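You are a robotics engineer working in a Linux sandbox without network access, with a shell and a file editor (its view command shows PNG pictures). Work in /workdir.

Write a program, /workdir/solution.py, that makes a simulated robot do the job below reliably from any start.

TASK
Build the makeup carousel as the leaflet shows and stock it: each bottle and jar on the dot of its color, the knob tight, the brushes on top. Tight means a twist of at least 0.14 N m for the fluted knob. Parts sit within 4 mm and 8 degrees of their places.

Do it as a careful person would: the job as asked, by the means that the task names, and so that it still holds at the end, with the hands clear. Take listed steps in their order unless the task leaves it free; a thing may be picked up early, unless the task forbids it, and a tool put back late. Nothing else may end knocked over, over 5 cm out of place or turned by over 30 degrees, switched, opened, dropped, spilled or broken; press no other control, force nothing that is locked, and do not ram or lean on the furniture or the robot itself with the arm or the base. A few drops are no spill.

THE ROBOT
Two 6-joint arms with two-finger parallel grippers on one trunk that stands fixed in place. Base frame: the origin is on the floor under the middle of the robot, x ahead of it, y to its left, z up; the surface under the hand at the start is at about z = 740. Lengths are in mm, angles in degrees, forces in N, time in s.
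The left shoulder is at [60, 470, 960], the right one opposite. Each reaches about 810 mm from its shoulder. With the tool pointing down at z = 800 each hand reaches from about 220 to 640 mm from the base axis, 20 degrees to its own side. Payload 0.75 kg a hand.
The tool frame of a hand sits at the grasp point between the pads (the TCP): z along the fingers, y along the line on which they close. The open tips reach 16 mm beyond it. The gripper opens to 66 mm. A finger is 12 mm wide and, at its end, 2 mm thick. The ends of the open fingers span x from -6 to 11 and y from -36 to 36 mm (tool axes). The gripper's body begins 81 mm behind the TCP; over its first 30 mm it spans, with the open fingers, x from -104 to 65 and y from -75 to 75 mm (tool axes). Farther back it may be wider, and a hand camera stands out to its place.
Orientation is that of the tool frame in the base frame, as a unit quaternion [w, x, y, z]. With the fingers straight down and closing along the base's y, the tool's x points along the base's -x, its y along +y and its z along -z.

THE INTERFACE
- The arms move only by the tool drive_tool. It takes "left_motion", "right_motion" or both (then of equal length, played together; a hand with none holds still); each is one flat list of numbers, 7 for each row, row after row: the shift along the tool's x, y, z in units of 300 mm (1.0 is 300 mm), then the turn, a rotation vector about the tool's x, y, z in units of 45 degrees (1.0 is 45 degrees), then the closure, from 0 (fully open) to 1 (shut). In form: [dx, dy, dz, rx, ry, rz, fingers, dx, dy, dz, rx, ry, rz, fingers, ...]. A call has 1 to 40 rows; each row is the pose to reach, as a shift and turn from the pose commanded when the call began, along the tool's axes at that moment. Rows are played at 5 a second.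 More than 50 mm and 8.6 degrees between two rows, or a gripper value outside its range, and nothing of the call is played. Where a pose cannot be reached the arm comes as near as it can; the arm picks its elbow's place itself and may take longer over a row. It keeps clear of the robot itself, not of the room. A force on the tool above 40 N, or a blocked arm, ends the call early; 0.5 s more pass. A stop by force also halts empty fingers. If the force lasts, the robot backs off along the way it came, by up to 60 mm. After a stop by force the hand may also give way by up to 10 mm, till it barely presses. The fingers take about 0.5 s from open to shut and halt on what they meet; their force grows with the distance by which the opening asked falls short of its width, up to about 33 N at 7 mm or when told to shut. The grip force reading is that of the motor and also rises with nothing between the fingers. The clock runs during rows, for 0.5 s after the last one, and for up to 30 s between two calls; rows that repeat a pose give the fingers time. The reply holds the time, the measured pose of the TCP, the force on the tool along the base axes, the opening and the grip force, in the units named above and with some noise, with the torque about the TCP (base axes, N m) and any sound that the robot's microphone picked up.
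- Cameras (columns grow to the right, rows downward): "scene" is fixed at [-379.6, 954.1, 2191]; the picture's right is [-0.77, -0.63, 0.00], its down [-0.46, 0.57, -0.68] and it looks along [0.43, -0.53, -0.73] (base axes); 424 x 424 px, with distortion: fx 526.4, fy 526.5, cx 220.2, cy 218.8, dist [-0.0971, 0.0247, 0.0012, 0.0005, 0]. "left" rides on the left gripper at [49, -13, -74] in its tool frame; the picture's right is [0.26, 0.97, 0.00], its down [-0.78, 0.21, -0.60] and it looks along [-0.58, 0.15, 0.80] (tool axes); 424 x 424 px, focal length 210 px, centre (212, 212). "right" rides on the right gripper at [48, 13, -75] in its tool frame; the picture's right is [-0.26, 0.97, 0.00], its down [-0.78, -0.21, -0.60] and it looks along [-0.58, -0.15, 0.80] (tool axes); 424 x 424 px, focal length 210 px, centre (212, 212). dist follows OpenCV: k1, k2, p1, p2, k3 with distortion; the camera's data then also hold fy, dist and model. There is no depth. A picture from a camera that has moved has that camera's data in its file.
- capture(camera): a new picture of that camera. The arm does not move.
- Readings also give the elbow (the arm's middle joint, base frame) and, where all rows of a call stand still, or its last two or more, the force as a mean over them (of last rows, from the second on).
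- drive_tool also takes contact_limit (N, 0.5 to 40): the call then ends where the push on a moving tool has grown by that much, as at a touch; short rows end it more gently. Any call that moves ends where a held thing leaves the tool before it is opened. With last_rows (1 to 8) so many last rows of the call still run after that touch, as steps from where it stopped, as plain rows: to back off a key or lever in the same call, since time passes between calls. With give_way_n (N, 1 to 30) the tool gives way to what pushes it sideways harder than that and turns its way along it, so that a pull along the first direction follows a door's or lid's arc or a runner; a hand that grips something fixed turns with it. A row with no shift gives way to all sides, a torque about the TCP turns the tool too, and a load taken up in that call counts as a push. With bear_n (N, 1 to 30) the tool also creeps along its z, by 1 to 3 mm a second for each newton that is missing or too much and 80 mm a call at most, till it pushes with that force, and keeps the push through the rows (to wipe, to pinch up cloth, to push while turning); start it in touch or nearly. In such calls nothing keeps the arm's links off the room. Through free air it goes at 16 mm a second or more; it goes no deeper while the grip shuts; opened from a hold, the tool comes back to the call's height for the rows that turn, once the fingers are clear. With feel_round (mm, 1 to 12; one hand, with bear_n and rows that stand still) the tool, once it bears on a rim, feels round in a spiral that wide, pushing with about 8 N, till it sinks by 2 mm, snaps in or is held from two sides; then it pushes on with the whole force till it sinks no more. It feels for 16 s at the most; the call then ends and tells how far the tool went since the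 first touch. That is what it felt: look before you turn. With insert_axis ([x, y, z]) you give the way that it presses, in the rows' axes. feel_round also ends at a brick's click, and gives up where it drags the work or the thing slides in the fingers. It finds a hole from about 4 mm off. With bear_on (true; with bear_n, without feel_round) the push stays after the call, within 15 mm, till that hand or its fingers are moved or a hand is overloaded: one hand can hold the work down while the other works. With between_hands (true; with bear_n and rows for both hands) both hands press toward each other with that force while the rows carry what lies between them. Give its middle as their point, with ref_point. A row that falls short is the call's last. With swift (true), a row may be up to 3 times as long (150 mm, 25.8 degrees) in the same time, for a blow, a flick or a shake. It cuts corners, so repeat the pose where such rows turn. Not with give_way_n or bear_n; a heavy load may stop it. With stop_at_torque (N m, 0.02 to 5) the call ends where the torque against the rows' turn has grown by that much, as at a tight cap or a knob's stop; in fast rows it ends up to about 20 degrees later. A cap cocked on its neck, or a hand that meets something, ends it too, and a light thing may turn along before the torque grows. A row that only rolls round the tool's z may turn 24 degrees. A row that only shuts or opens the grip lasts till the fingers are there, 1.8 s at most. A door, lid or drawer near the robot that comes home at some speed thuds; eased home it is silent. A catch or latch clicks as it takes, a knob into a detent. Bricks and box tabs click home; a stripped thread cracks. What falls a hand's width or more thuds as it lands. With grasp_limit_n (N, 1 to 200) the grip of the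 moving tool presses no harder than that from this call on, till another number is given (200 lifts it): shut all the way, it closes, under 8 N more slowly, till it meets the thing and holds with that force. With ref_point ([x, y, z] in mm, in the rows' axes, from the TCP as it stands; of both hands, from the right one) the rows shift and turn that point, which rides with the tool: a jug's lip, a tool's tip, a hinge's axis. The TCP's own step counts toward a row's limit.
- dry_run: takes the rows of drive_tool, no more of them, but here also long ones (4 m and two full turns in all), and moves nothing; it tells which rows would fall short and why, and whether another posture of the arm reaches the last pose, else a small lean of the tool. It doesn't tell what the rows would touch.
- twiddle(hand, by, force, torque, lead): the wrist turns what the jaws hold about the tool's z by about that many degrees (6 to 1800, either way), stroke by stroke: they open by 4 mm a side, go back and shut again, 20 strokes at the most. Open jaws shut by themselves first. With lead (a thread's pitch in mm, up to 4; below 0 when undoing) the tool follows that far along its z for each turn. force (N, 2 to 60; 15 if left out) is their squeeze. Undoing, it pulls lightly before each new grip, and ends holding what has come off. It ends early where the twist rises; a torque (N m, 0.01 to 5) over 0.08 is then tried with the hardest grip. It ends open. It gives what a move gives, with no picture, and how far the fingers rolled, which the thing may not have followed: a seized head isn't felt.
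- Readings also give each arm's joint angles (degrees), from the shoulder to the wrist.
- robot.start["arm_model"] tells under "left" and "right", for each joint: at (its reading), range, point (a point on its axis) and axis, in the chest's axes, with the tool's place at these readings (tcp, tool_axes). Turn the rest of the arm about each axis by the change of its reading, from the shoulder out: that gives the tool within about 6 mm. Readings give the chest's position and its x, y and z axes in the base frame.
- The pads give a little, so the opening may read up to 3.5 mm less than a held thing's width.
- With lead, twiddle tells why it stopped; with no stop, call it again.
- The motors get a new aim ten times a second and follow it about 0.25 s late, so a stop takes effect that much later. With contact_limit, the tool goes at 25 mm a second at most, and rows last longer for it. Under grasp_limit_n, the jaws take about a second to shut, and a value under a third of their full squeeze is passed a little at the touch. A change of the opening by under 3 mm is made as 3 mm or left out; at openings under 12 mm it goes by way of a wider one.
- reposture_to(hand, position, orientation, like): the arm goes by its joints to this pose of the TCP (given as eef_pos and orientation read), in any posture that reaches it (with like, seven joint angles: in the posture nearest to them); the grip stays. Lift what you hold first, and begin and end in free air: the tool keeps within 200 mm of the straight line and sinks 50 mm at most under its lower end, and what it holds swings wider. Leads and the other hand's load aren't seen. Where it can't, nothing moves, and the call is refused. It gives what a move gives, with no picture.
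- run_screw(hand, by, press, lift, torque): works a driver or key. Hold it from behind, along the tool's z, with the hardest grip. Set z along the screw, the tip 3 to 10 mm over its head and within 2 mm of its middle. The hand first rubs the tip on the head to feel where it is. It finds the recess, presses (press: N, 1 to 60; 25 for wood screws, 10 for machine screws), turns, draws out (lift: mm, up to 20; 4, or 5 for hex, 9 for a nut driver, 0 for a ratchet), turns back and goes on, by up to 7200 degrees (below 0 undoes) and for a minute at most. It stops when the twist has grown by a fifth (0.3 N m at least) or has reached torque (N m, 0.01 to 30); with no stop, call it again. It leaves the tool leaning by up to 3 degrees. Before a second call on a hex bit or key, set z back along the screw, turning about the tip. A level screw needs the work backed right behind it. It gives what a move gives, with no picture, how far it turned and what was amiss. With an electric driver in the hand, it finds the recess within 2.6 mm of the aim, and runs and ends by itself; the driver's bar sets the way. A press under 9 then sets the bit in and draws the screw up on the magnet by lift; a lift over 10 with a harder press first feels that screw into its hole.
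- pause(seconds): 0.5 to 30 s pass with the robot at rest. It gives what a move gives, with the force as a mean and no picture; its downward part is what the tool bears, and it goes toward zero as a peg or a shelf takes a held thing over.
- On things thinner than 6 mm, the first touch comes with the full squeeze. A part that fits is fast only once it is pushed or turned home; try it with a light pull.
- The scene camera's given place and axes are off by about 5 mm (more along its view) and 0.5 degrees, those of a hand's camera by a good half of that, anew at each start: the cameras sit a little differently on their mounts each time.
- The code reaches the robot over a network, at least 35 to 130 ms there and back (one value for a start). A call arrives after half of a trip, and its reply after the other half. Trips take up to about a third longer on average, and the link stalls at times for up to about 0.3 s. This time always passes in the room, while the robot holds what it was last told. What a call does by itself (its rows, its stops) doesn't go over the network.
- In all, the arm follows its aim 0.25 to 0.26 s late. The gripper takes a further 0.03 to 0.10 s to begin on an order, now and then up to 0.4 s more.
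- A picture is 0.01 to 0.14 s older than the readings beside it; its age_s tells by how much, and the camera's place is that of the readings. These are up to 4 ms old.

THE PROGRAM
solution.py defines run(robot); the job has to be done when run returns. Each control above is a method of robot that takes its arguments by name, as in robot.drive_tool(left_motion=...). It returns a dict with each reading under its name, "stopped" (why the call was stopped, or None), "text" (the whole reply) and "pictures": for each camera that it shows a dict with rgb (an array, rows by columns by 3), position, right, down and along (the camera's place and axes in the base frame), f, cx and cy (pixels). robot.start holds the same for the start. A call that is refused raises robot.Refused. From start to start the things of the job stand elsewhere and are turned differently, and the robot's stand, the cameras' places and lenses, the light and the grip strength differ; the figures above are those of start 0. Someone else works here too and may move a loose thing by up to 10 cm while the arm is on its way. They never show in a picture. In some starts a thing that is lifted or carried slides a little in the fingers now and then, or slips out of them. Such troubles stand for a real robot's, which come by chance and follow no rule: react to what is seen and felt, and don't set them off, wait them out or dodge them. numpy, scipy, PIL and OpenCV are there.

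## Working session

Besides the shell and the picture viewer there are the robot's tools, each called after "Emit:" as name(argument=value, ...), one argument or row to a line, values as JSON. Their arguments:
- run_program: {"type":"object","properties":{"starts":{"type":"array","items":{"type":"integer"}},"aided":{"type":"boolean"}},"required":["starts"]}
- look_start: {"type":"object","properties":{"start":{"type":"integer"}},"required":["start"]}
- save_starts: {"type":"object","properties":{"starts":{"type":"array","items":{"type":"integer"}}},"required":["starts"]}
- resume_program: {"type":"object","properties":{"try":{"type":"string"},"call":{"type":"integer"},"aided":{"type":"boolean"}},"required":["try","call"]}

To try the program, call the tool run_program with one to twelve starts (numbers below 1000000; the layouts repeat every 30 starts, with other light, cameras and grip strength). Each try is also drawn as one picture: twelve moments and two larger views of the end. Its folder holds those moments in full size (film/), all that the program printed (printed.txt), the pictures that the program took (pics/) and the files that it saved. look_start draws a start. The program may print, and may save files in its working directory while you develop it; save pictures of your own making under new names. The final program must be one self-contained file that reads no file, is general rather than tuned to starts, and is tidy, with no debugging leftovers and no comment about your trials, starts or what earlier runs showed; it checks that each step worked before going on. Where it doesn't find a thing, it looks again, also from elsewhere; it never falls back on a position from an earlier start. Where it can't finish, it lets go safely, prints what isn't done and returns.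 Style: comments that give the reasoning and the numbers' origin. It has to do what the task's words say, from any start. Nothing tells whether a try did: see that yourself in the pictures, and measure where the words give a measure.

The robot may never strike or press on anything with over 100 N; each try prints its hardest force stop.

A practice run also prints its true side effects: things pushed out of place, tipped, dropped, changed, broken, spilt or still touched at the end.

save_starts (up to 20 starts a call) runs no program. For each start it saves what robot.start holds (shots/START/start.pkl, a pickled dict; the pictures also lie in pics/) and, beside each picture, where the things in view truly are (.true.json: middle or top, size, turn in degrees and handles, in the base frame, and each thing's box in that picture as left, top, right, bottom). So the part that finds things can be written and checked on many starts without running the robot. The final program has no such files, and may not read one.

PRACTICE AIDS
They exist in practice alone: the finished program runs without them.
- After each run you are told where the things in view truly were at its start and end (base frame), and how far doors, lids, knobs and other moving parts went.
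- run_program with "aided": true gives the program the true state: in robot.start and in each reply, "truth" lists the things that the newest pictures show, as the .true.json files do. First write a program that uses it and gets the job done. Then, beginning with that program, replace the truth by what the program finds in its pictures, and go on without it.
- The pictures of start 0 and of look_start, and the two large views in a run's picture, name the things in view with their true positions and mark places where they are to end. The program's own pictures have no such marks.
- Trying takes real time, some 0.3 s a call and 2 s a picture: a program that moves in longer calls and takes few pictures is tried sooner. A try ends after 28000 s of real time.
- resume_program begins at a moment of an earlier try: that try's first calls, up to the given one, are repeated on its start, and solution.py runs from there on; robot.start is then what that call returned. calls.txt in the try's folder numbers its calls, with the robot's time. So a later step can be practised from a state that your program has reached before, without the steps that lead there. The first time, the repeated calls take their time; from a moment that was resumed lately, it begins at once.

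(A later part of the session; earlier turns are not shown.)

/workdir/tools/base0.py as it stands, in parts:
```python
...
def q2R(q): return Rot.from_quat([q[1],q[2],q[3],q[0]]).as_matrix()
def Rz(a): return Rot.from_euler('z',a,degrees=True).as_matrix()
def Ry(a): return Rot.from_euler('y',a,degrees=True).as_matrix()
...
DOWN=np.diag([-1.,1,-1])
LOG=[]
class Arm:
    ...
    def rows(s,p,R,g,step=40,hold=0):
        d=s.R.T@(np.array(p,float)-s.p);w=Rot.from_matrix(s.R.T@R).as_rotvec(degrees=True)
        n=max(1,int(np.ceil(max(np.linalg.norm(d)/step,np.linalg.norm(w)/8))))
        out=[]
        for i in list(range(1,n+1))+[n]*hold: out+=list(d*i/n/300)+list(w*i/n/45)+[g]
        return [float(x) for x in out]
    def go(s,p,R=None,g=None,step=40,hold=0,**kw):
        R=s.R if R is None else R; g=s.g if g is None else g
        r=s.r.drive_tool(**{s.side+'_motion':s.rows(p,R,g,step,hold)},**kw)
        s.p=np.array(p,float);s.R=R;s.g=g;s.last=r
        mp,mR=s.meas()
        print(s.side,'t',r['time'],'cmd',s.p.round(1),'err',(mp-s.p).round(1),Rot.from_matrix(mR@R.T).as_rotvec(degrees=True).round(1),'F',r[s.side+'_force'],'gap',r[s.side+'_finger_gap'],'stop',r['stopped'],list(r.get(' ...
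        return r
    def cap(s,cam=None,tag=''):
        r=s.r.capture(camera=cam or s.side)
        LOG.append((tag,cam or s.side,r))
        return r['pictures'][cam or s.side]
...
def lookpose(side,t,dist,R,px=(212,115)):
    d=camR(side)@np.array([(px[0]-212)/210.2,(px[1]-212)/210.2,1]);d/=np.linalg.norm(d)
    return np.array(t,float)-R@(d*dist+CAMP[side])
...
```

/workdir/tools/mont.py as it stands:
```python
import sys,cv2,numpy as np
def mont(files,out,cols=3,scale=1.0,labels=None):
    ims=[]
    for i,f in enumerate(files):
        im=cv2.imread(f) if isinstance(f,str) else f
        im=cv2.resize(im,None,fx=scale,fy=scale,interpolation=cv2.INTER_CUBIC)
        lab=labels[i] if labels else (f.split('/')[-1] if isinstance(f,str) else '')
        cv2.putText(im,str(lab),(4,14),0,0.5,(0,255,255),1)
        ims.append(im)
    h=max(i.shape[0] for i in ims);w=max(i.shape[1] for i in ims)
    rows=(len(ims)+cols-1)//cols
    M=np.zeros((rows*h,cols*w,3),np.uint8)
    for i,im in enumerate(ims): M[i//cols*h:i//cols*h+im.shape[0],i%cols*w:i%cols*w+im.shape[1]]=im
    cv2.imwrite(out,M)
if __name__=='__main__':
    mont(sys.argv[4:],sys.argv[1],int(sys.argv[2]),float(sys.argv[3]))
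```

View /workdir/v/a.png

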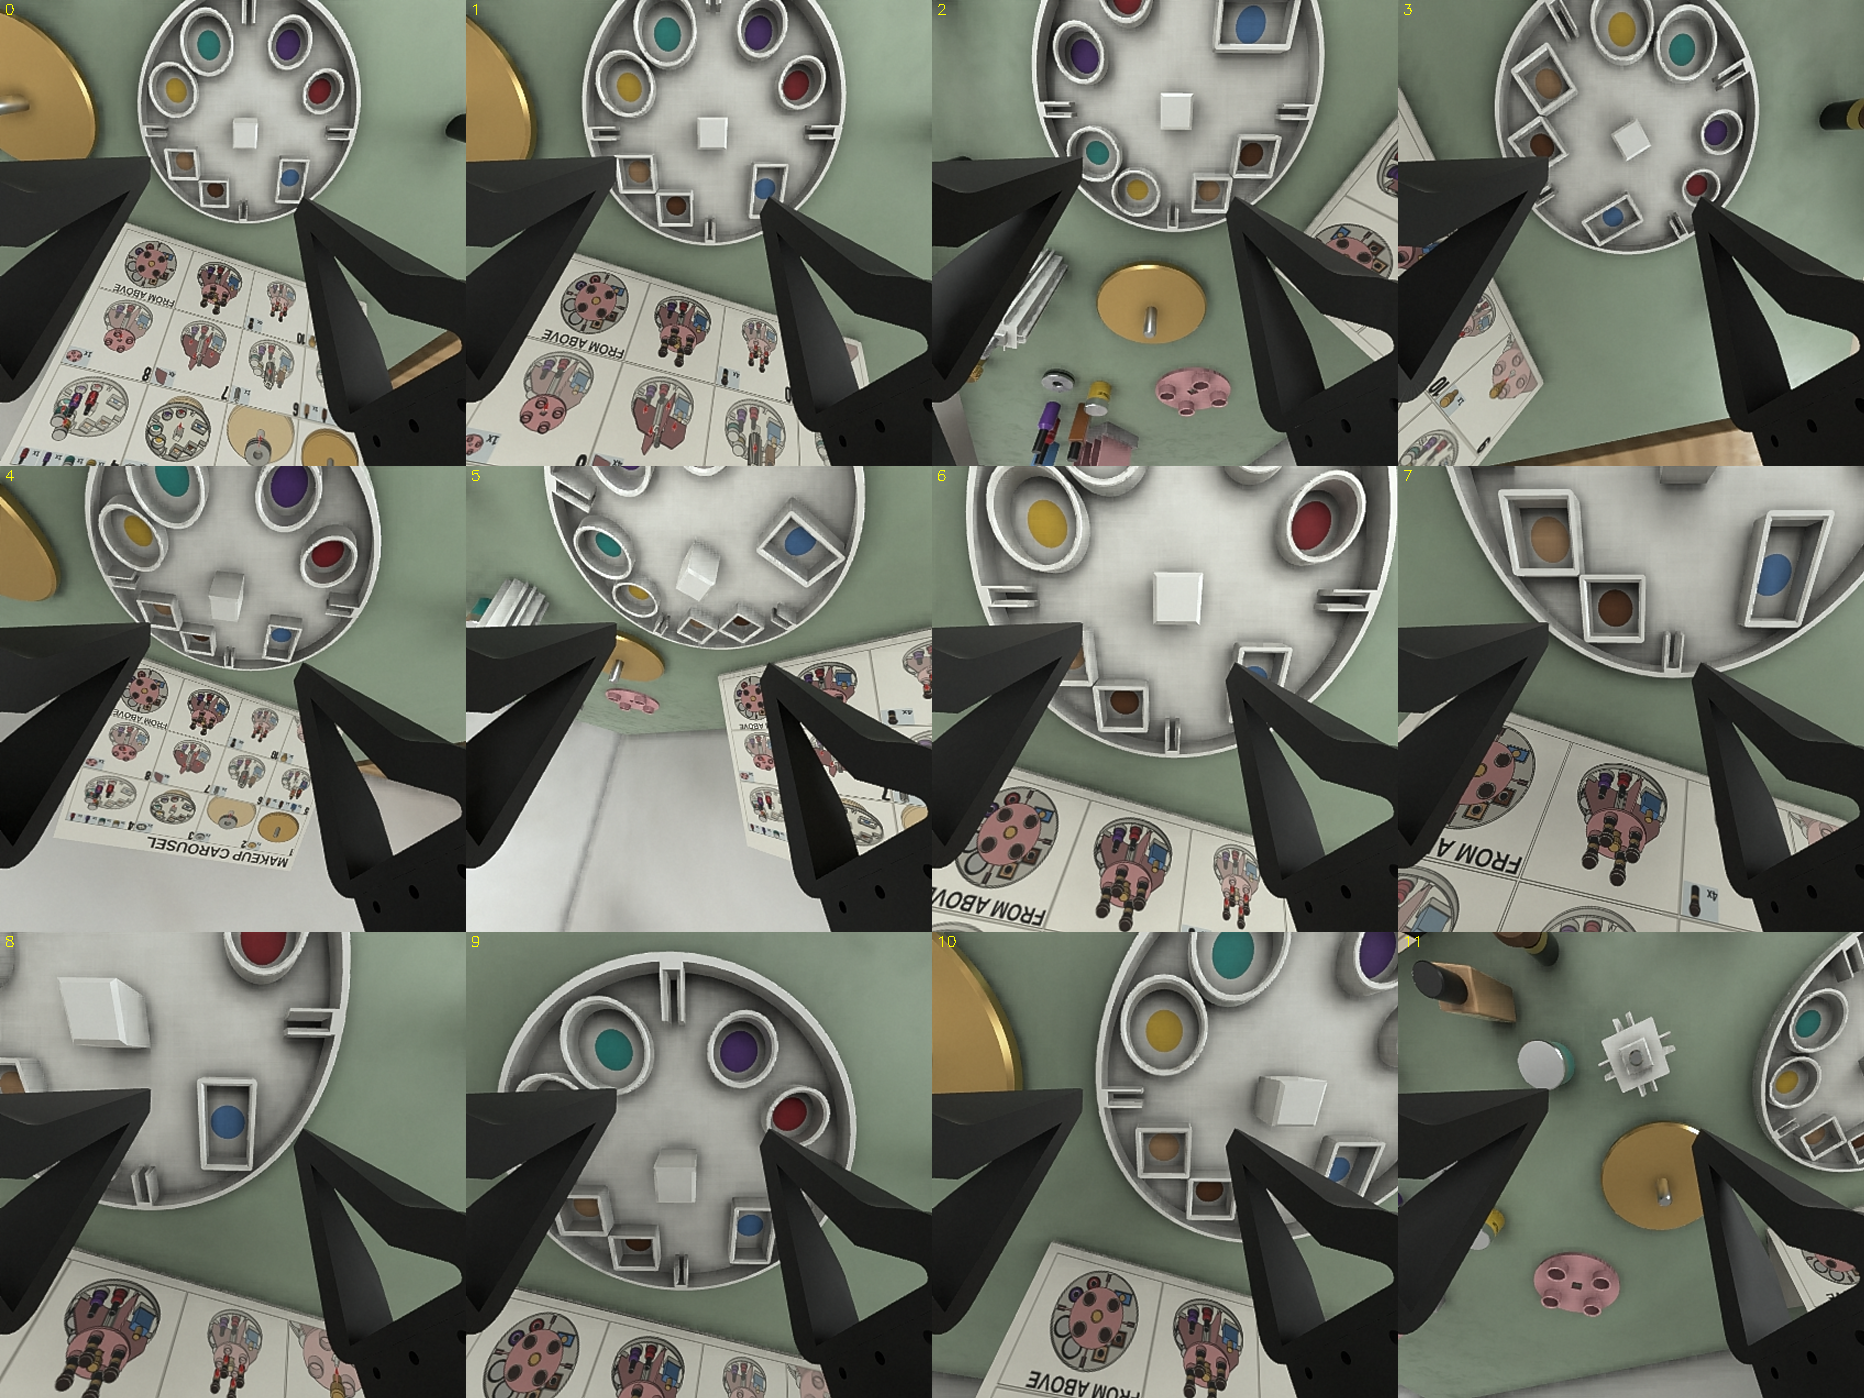

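```bash
cd /workdir; python3 - <<'E'
import pickle
d=pickle.load(open('shots/16/start.pkl','rb'));print(d['text'])
L=pickle.load(open('runs/005_start16/log.pkl','rb'))
print(L[17][2].keys()); print(L[17][2]['text']);print({k:v for k,v in L[17][2].items() if k not in('pictures','truth','text')})
E
cat tools/base0.py > solution.py; cat >> solution.py <<'E'
def run(robot):
    L=Arm(robot,'left');Rr=Arm(robot,'right')
    L.go([350,450,1050],DOWN)
    R=Rz(30)@Ry(10)@DOWN
    p=lookpose('right',[629,-20,750],160,R)
    print(robot.dry_run(right_motion=Rr.rows(p,R,0))['text'])
    r=Rr.go(p,R)
    print(r['text'])
    print(r.keys())
E
```

```text
time: 0.0
left_eef_pos: [270.7, 101.5, 1073.7]
left_orientation: [-0.004, 0.002, 1.0, 0.008]
left_force: [0.0, -0.5, -0.3]
left_torque: [0.0, 0.02, 0.0]
left_finger_gap: 66.0
left_grip_force: 0.2
left_joint angles: [60.3, 14.0, 0.0, 69.0, 0.0, 98.0, 60.0]
left_elbow: [124.9, 356.9, 1237.0]
right_eef_pos: [325.8, -136.0, 1030.3]
right_orientation: [-0.004, -0.002, 1.0, -0.006]
right_force: [-0.6, -0.4, 0.9]
right_torque: [0.05, 0.05, 0.0]
right_finger_gap: 66.0
right_grip_force: 0.1
right_joint angles: [51.5, 14.0, 0.0, 77.3, 0.0, 89.6, 51.3]
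right_elbow: [141.0, -368.0, 1237.0]
chest position: [0.0, -0.1, 959.8]
chest axes: [[1.0, 0.0, 0.0], [0.0, 1.0, 0.0], [0.0, 0.0, 1.0]]
dict_keys(['stopped', 'text', 'taken', 'truth', 'pictures'])
taken
{'stopped': None, 'taken': ''}
```

Emit:
run_program(
  starts=[16],
)

```text
start 16: the program ran to its end; ended at 4 s after 3 calls; force stops 0; side effects: none; picture: runs/006_start16/film.png
truly, at the start (base frame, mm): carousel foot middle [495.0, 176.0, 766.0], turned -86.0 degrees; glide ring middle [385.0, -61.0, 746.0], turned -95.0 degrees; big turntable middle [450.0, 412.0, 759.0], turned -163.0 degrees; nail lacquer middle [386.0, -238.0, 777.0], turned 141.0 degrees; nail lacquer middle [381.0, -171.0, 777.0], turned -21.0 degrees; balm jar middle [327.0, 123.0, 760.0], turned -56.0 degrees; balm jar middle [463.0, -68.0, 760.0], turned 125.0 degrees; foundation bottle middle [263.0, 102.0, 781.0], turned 62.0 degrees; foundation bottle middle [446.0, -155.0, 781.0], turned 104.0 degrees; perfume bottle middle [385.0, -366.0, 779.0], turned -44.0 degrees; grooved column middle [353.0, 202.0, 801.0], turned 179.0 degrees; divider middle [534.0, -252.0, 794.0], turned -34.0 degrees; divider middle [519.0, -275.0, 794.0], turned 146.0 degrees; divider middle [503.0, -298.0, 794.0], turned -34.0 degrees; divider middle [488.0, -321.0, 794.0], turned 146.0 degrees; top deck middle [629.0, -20.0, 750.0], turned -130.0 degrees
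truly, at the end (base frame, mm): carousel foot middle [495.0, 176.0, 766.0], turned -86.0 degrees; glide ring middle [385.0, -61.0, 746.0], turned -95.0 degrees; big turntable middle [450.0, 412.0, 759.0], turned -163.0 degrees; nail lacquer middle [386.0, -238.0, 777.0], turned 141.0 degrees; nail lacquer middle [381.0, -171.0, 777.0], turned -21.0 degrees; balm jar middle [327.0, 123.0, 760.0], turned -56.0 degrees; balm jar middle [463.0, -68.0, 760.0], turned 125.0 degrees; foundation bottle middle [263.0, 102.0, 781.0], turned 62.0 degrees; foundation bottle middle [446.0, -155.0, 781.0], turned 104.0 degrees; perfume bottle middle [385.0, -366.0, 779.0], turned -44.0 degrees; grooved column middle [353.0, 202.0, 801.0], turned 179.0 degrees; divider middle [534.0, -252.0, 794.0], turned -34.0 degrees; divider middle [519.0, -275.0, 794.0], turned 146.0 degrees; divider middle [503.0, -298.0, 794.0], turned -34.0 degrees; divider middle [488.0, -321.0, 794.0], turned 146.0 degrees; top deck middle [629.0, -20.0, 750.0], turned -130.0 degrees
left t 2.4 cmd [ 350.  450. 1050.] err [-1.  -0.2 -1. ] [-0.7  0.1  0.3] F [3.3, -0.5, 3.6] gap 66.0 stop None []
right hand would fall short: row 5, 6, 7, 8, 9, 10, 11 (row 5: the arm is stretched; short by 13.0 mm and 1.0 degrees; no clear posture reaches the last pose from here)
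right t 4.2 cmd [657.9  -8.5 828.5] err [-193.3  -73.   118.4] [  1.   -5.4 -17.3] F [-4.4, -4.0, 0.2] gap 66.0 stop None []
time: 4.2
left_eef_pos: [349.1, 449.7, 1048.7]
left_orientation: [-0.001, -0.002, 1.0, -0.007]
left_force: [2.5, -0.3, 3.0]
left_torque: [0.12, 0.24, 0.01]
left_finger_gap: 66.0
left_grip_force: 0.1
left_joint angles: [3.5, -13.0, 0.0, 106.3, 0.8, 86.8, 3.7]
left_elbow: [51.0, 471.0, 1266.1]
right_eef_pos: [464.6, -81.5, 946.9]
right_orientation: [-0.039, -0.11, 0.993, -0.013]
right_force: [-4.4, -4.0, 0.2]
right_torque: [0.12, -0.24, -0.07]
right_finger_gap: 66.0
right_grip_force: 0.1
right_joint angles: [43.3, 59.7, 0.0, 13.7, 1.6, 111.1, 31.1]
right_elbow: [270.0, -272.1, 1060.0]
right hand out of reach, approached as far as the arm can: row 5 (row 5: the arm is stretched; short by 13.0 mm and 1.0 degrees)
right joints allow a turn about the tool's z of: [140.0, -200.0]
chest position: [0.0, -0.1, 959.8]
chest axes: [[1.0, 0.0, 0.0], [0.0, 1.0, 0.0], [0.0, 0.0, 1.0]]
dict_keys(['stopped', 'text', 'time', 'left_eef_pos', 'left_orientation', 'left_force', 'left_torque', 'left_finger_gap', 'left_grip_force', 'left_joint angles', 'left_elbow', 'right_eef_pos', 'right_orientation', 'right_force', 'right_torque', 'right_finger_gap', 'right_grip_force', 'right_joint angles', 'right_elbow', 'right hand out of reach, approached as far as the arm can', "right joints allow a turn about the tool's z of", 'chest position', 'chest axes', 'pictures'])
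```

```bash
cd /workdir; cat >> tools/base0.py <<'E'
SH={'left':np.array([60.,470,960]),'right':np.array([60.,-470,960])}
SG={'left':-1,'right':1}
def fk(side,t):
    R1=Rz(t[0]);R2=R1@Ry(t[1]);R3=R2@Ry(t[2]);R=R3@Rz(t[3])@Ry(t[4])@Rz(t[5])
    return SH[side]+R2@np.array([60.,0,300])+R3[:,2]*300+R[:,2]*199.8,R
def ik(side,p,R):
    w=np.array(p,float)-R[:,2]*199.8-SH[side];d=np.linalg.norm(w);L1=np.hypot(60,300);L2=300
    c=(d*d-L1*L1-L2*L2)/(2*L1*L2)
    if c>np.cos(np.radians(12)): return None
    b=np.arccos(c);a=np.arctan2(np.hypot(w[0],w[1]),w[2])-np.arctan2(L2*np.sin(b),L1+L2*np.cos(b))
    off=np.degrees(np.arctan2(60,300))
    t=[np.degrees(np.arctan2(w[1],w[0])),np.degrees(a)-off,np.degrees(b)+off]
    M=(Rz(t[0])@Ry(t[1]+t[2])).T@R
    e=Rot.from_matrix(M).as_euler('ZYZ',degrees=True)
    return np.array(t+list(e))
def joints(r,side):
    q=r[side+'_joint angles'];s=SG[side]
    return np.array([s*q[0],q[1],q[3],s*q[4],q[5],s*q[6]])
def radial(side,t): return np.degrees(np.arctan2(t[1]-SH[side][1],t[0]-SH[side][0]))
MOV=[]
def go(A,p,R,**kw):
    t=ik(A.side,p,R)
    if t is None or t[4]>122: print('skip',np.round(p));return False
    r=A.go(p,R,**kw)
    MOV.append((A.side,A.p.copy(),A.R.copy(),{k:v for k,v in r.items() if k not in('pictures','truth')}))
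    if r['stopped'] or 'out of reach' in r['text']: print(r['text']);dump();raise SystemExit
    return True
def look(A,t,dist,yaw=0,pitch=0,px=(212,115),tag='',**kw):
    R=Rz(yaw+radial(A.side,t))@Ry(-pitch)@DOWN
    if go(A,lookpose(A.side,t,dist,R,px),R,hold=1,**kw): 
        pic=A.cap(tag=tag);LOG[-1][2]['read']=MOV[-1][3];return pic
def dump():
    pickle.dump(LOG,open('log.pkl','wb'));pickle.dump(MOV,open('mov.pkl','wb'))
E
sed -i "s/^        print(s.side,'t'/        if 0: print(s.side,'t'/" tools/base0.py
cat tools/base0.py > solution.py; cat >> solution.py <<'E'
def run(robot):
    L=Arm(robot,'left');Rr=Arm(robot,'right')
    go(L,[350,450,1050],DOWN)
    for t in ([268,302,790],):
        for d,y,p in ((170,0,-10),(170,0,25),(170,30,30)): look(L,t,d,y,p,tag='brush')
    go(L,[350,350,1050],DOWN)
    for d,y,p in ((120,0,0),(120,30,20)): look(L,[353,202,862],d,y,p,tag='col')
    go(L,[350,450,1050],DOWN)
    go(Rr,[400,-200,1000],DOWN)
    for d,y,p in ((200,0,45),(170,0,50),(140,0,50)):
        look(Rr,[629,-20,750],d,y,p,tag='deck')
    go(Rr,[450,-250,1000],DOWN)
    for d,y,p in ((220,-56,-10),(220,34,-10),(220,34,35),(200,-10,30),(200,-56,30)):
        look(Rr,[511,-286,800],d,y,p,tag='div')
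    go(Rr,[400,-200,1000],DOWN)
    for n,t in (('ring',[385,-61,746]),('jar',[463,-68,770]),('found',[446,-155,790]),('nail',[381,-171,790]),('perf',[385,-366,790])):
        look(Rr,t,160,0,0,tag=n)
        look(Rr,t,170,0,30,tag=n)
    go(Rr,[300,-200,1050],DOWN);Rr.cap()
    for g in (0.25,0.5,0.75,1):
        Rr.go(Rr.p,g=g,hold=4);r=Rr.last;Rr.cap(tag='fing');LOG[-1][2]['read']=r;print(g,r['right_finger_gap'])
        L.go(L.p,g=g,hold=4);r=L.last;L.cap(tag='fing');LOG[-1][2]['read']=r
    dump()
    for s,p,R,r in MOV:
        mp,mR=np.array(r[s+'_eef_pos']),q2R(r[s+'_orientation'])
        print((fk(s,joints(r,s))[0]-mp).round(1),(ik(s,mp,mR)-ik(s,p,R)).round(2))
E
```

```text
(no output)
```

Emit:
run_program(
  starts=[16],
  aided=true,
)

```text
start 16: the program ran to its end; ended at 74 s after 70 calls; force stops 0; side effects: none; picture: runs/007_start16/film.png
truly, at the start (base frame, mm): carousel foot middle [495.0, 176.0, 766.0], turned -86.0 degrees; glide ring middle [385.0, -61.0, 746.0], turned -95.0 degrees; big turntable middle [450.0, 412.0, 759.0], turned -163.0 degrees; nail lacquer middle [386.0, -238.0, 777.0], turned 141.0 degrees; nail lacquer middle [381.0, -171.0, 777.0], turned -21.0 degrees; balm jar middle [327.0, 123.0, 760.0], turned -56.0 degrees; balm jar middle [463.0, -68.0, 760.0], turned 125.0 degrees; foundation bottle middle [263.0, 102.0, 781.0], turned 62.0 degrees; foundation bottle middle [446.0, -155.0, 781.0], turned 104.0 degrees; perfume bottle middle [385.0, -366.0, 779.0], turned -44.0 degrees; grooved column middle [353.0, 202.0, 801.0], turned 179.0 degrees; divider middle [534.0, -252.0, 794.0], turned -34.0 degrees; divider middle [519.0, -275.0, 794.0], turned 146.0 degrees; divider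 middle [503.0, -298.0, 794.0], turned -34.0 degrees; divider middle [488.0, -321.0, 794.0], turned 146.0 degrees; top deck middle [629.0, -20.0, 750.0], turned -130.0 degrees
truly, at the end (base frame, mm): carousel foot middle [495.0, 176.0, 766.0], turned -86.0 degrees; glide ring middle [385.0, -61.0, 746.0], turned -95.0 degrees; big turntable middle [450.0, 412.0, 759.0], turned -163.0 degrees; nail lacquer middle [386.0, -238.0, 777.0], turned 141.0 degrees; nail lacquer middle [381.0, -171.0, 777.0], turned -21.0 degrees; balm jar middle [327.0, 123.0, 760.0], turned -56.0 degrees; balm jar middle [463.0, -68.0, 760.0], turned 125.0 degrees; foundation bottle middle [263.0, 102.0, 781.0], turned 62.0 degrees; foundation bottle middle [446.0, -155.0, 781.0], turned 104.0 degrees; perfume bottle middle [385.0, -366.0, 779.0], turned -44.0 degrees; grooved column middle [353.0, 202.0, 801.0], turned 179.0 degrees; top deck middle [629.0, -20.0, 750.0], turned -130.0 degrees; kabuki brush middle [268.0, 302.0, 775.0], turned 46.0 degrees; kabuki brush middle [258.0, 440.0, 775.0], turned -98.0 degrees; kabuki brush middle [246.0, 163.0, 775.0], turned 160.0 degrees; kabuki brush middle [380.0, 625.0, 775.0], turned -77.0 degrees
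0.25 50.0
0.5 33.0
0.75 17.0
1 0.0
[ 0.7 -0.1 -0. ] [ 0.44 -0.19  0.32 -0.69 -0.17  0.25]
[ 0.4 -0.5  0.1] [-0.19 -0.76  0.43 -0.4  -0.17 -0.11]
[ 0.1 -0.1 -0.1] [-0.12  0.4  -0.24 -0.84 -0.28  0.41]
[ 0.2 -0.5  0.4] [ 0.14 -0.38  0.62  0.28 -0.63 -0.44]
[ 0.  -0.7 -0.1] [ 0.56 -0.56  0.93 -0.55 -0.84  0.37]
[ 0.2 -0.1 -0.4] [ 0.18 -0.76  0.94 -0.47 -0.35  0.12]
[ 0.2 -0.6 -0.4] [ 0.15  0.64 -0.15 -0.73 -0.17  0.33]
[-0.  -0.3 -0. ] [ 0.08  0.03  1.2  -0.86 -0.49  0.13]
[ 0.1 -0.1 -0.1] [-0.05 -0.28 -0.45  0.13  0.34 -0.07]
[ 0.2  0.3 -0.5] [ 0.03 -0.61  0.59 -0.17  0.94  0.48]
[-0.1  0.6 -0.3] [ 0.17 -0.59  0.93 -1.36  0.24  1.38]
[ 0.8 -0.2  0.2] [ 0.29 -0.44  0.66  0.88  0.09 -0.63]
[ 0.1 -0.2 -0.2] [ 0.2   1.1   0.56  0.22 -0.34 -0.29]
[ 0.2  0.5 -0.3] [-0.15 -0.32  0.6   0.61 -0.02 -0.37]
[-0.3  0.3 -0.3] [-0.1   0.72 -1.29  0.66  1.07 -0.01]
[ 0.6 -0.2 -0.4] [ 0.14  1.09 -0.19  0.51  0.54 -0.49]
[ 0.5  0.1 -0.3] [-0.28 -0.48  0.4   1.38  0.05 -1.41]
[ 0.2  0.2 -0.7] [-0.03 -0.52  0.62  0.27 -0.31 -0.19]
[ 0.2  0.1 -0.1] [-0.03  0.12  0.55 -0.02 -0.51 -0.38]
[ 0.1 -0.5 -0.8] [-0.1  -0.37  0.28 -0.01  0.35 -0.01]
[ 0.4  0.3 -0.5] [ 0.16  1.14 -0.66  0.57  0.73 -0.46]
[-0.3  0.5 -0.2] [ 0.27  0.81 -1.77 -0.04  0.86  0.02]
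[ 0.3  0.4 -0.2] [ 0.13  1.3  -0.87  0.73  0.99 -0.81]
[ 0.4  0.3 -0.3] [-0.02 -0.47  0.45  0.42 -0.24 -0.19]
[ 0.1  0.5 -0.1] [ 0.27  0.87 -0.24  0.45  0.13 -0.27]
[ 0.2  0.  -0.3] [-0.08 -0.51  0.43  0.19 -0.11 -0.01]
[0.4 0.2 0.1] [ 0.44  1.04 -0.84 -0.28  0.72  0.6 ]
[0.6 0.3 0.2] [ 0.19 -0.71  1.17  0.82 -0.68 -0.26]
[ 0.4 -0.   0.2] [ 0.38  0.62 -0.17  2.11 -0.09 -1.41]
[ 0.   0.5 -0.3] [ 0.02 -0.9   1.37 -0.27 -0.86 -0.08]
```

```bash
cd /workdir; python3 - <<'E'
import sys,cv2,pickle
sys.path.insert(0,'tools')
from mont import mont
L=pickle.load(open('runs/007_start16/log.pkl','rb'))
print([(i,l[0]) for i,l in enumerate(L)])
ims=[r['pictures'][c]['rgb'][...,::-1].copy() for t,c,r in L]
mont([i[:240,92:332] for i in ims[:24]],'v/a.png',6,1.35,[f'{i}' for i in range(24)])
L=pickle.load(open('runs/005_start16/log.pkl','rb'))
ims5=[r['pictures'][c]['rgb'][...,::-1].copy() for t,c,r in L]
mont([i[:240,112:312] for i in ims5[11:17]+ims[3:5]],'v/b.png',4,2.4,[f'{i}' for i in range(11,19)])
E
```

```text
[(0, 'brush'), (1, 'brush'), (2, 'brush'), (3, 'col'), (4, 'col'), (5, 'deck'), (6, 'deck'), (7, 'deck'), (8, 'div'), (9, 'div'), (10, 'div'), (11, 'div'), (12, 'div'), (13, 'ring'), (14, 'ring'), (15, 'jar'), (16, 'jar'), (17, 'found'), (18, 'found'), (19, 'nail'), (20, 'nail'), (21, 'perf'), (22, 'perf'), (23, ''), (24, 'fing'), (25, 'fing'), (26, 'fing'), (27, 'fing'), (28, 'fing'), (29, 'fing'), (30, 'fing'), (31, 'fing')]
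```

View /workdir/v/a.png

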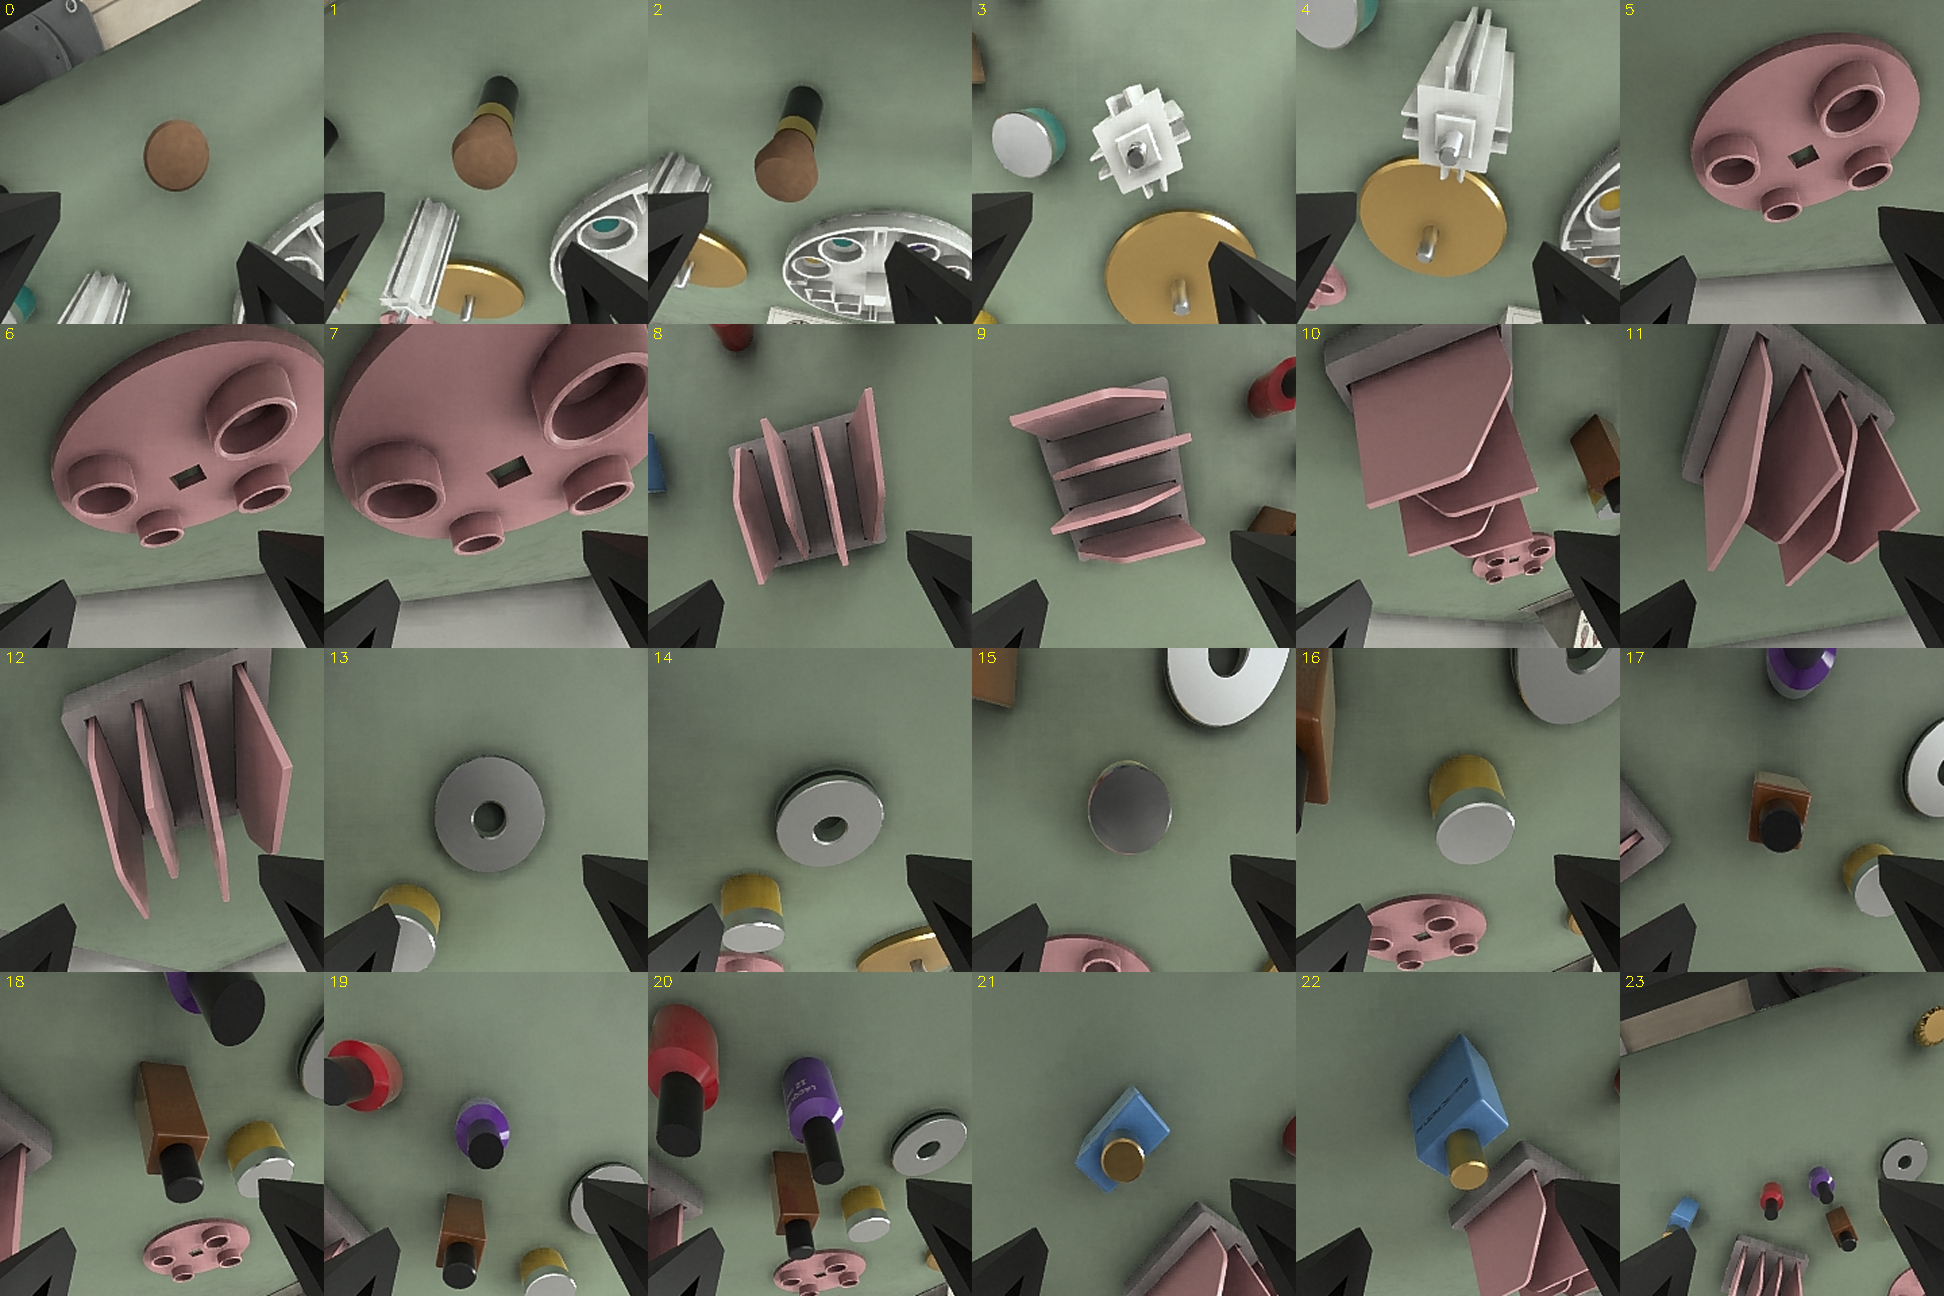

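View /workdir/v/b.png

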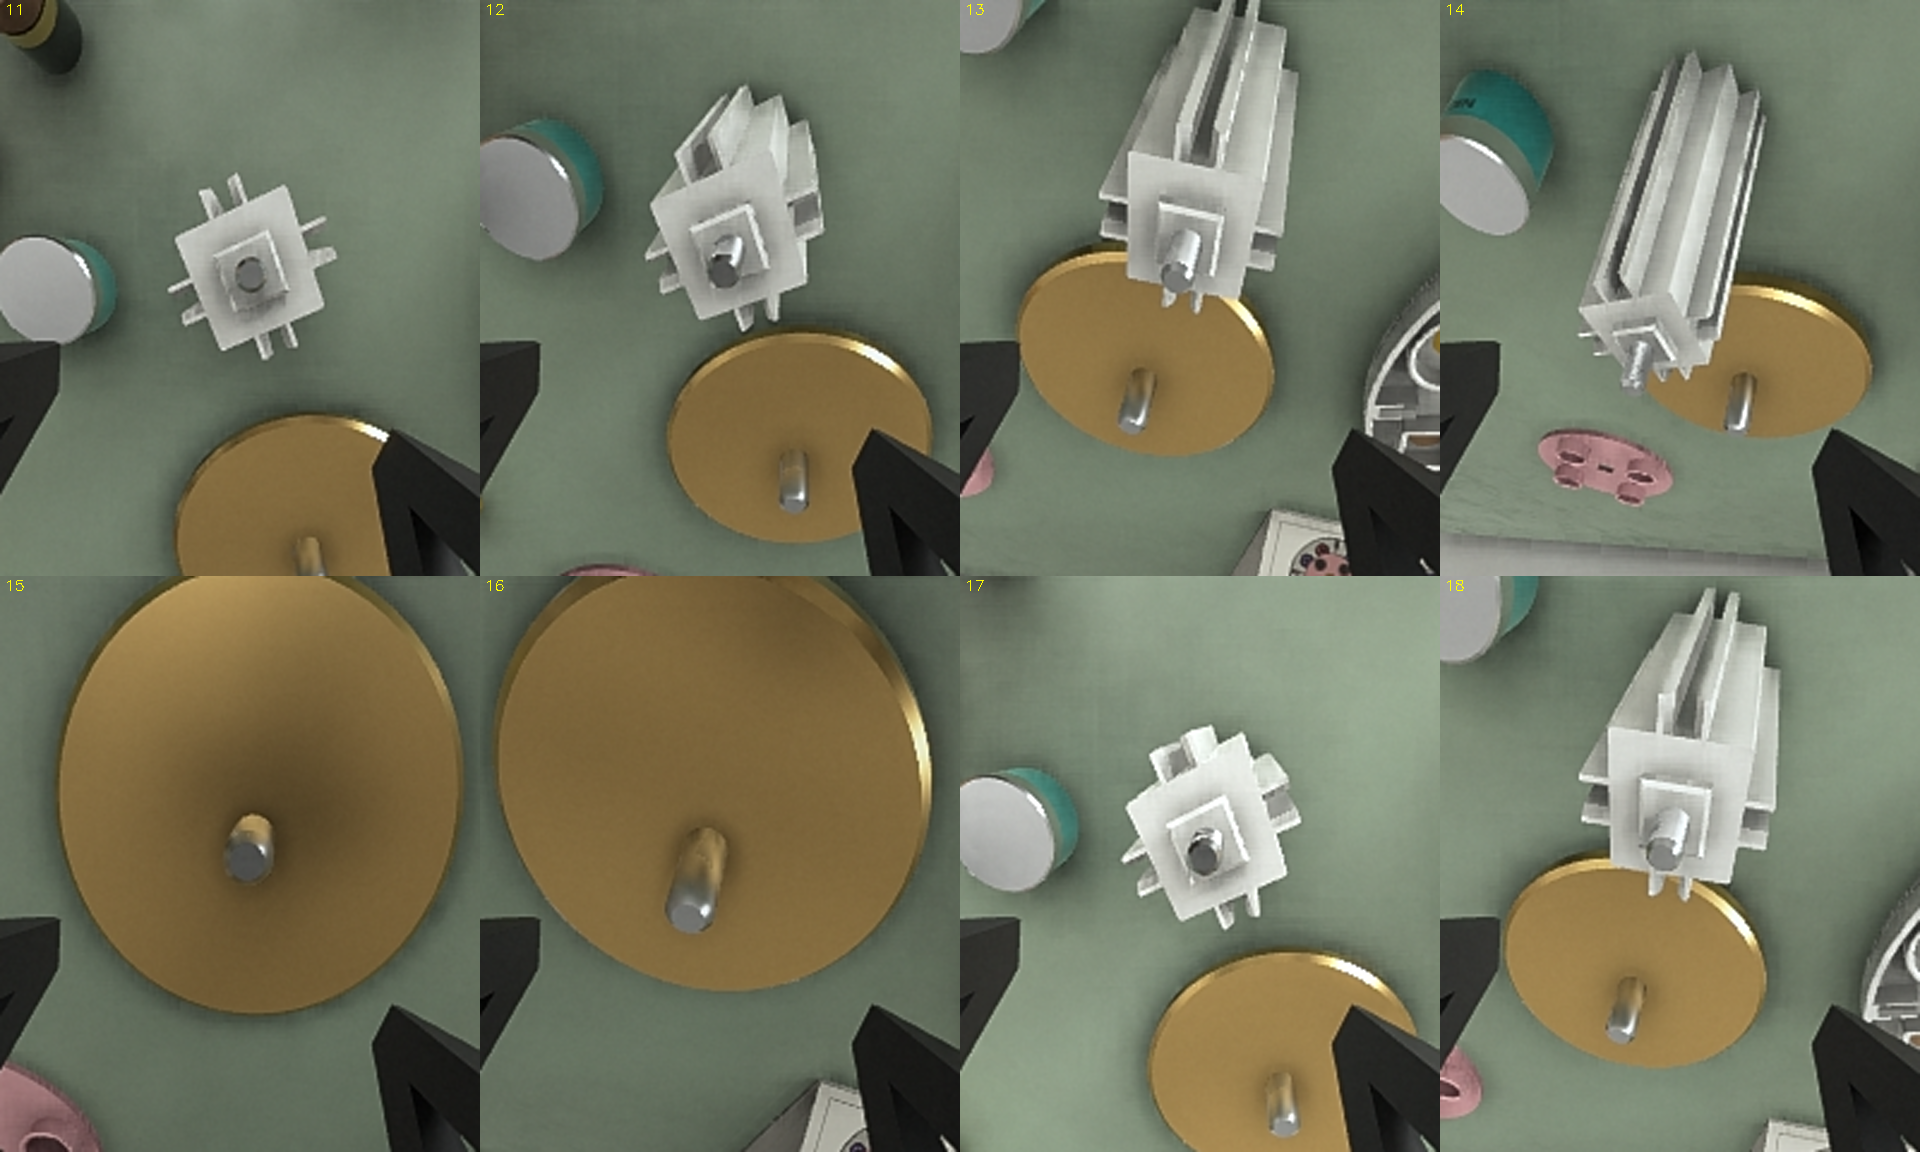

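```bash
cd /workdir
python3 - <<'E'
import sys,cv2,pickle,numpy as np
sys.path.insert(0,'tools')
from mont import mont
from base0 import *
L=pickle.load(open('runs/005_start16/log.pkl','rb'))
out=[]
for i in (0,9):
    p=L[i][2]['pictures']['left'];Rc=np.stack([p['right'],p['down'],p['along']],1)
    s=3.2;n=900
    u,v=np.meshgrid((np.arange(n)-n/2)/s,-(np.arange(n)-n/2)/s)
    P=np.stack([u,v,0*u+20],-1)@Rz(-163).T+[450,412,740]
    c=(P-p['position'])@Rc
    im=cv2.remap(p['rgb'][...,::-1],(c[...,0]/c[...,2]*210.2+211.5).astype('f4'),(c[...,1]/c[...,2]*210.2+211.5).astype('f4'),cv2.INTER_CUBIC)
    for k in range(-120,121,20):
        x=int(n/2+k*s);cv2.line(im,(x,0),(x,n),(255,255,0),1) if k%40==0 else 0;cv2.line(im,(0,x),(n,x),(255,255,0),1) if k%40==0 else 0
    out.append(im)
mont(out,'v/a.png',2,1)
L=pickle.load(open('runs/007_start16/log.pkl','rb'))
g=lambda i:(255*(L[i][2]['pictures'][L[i][1]]['rgb'][...,::-1]/255.)**.6).astype('u1')
mont([g(i) for i in (0,25,27,29,31,23,24,26,28,30)],'v/b.png',5,.9)
E
```

```text
(no output)
```

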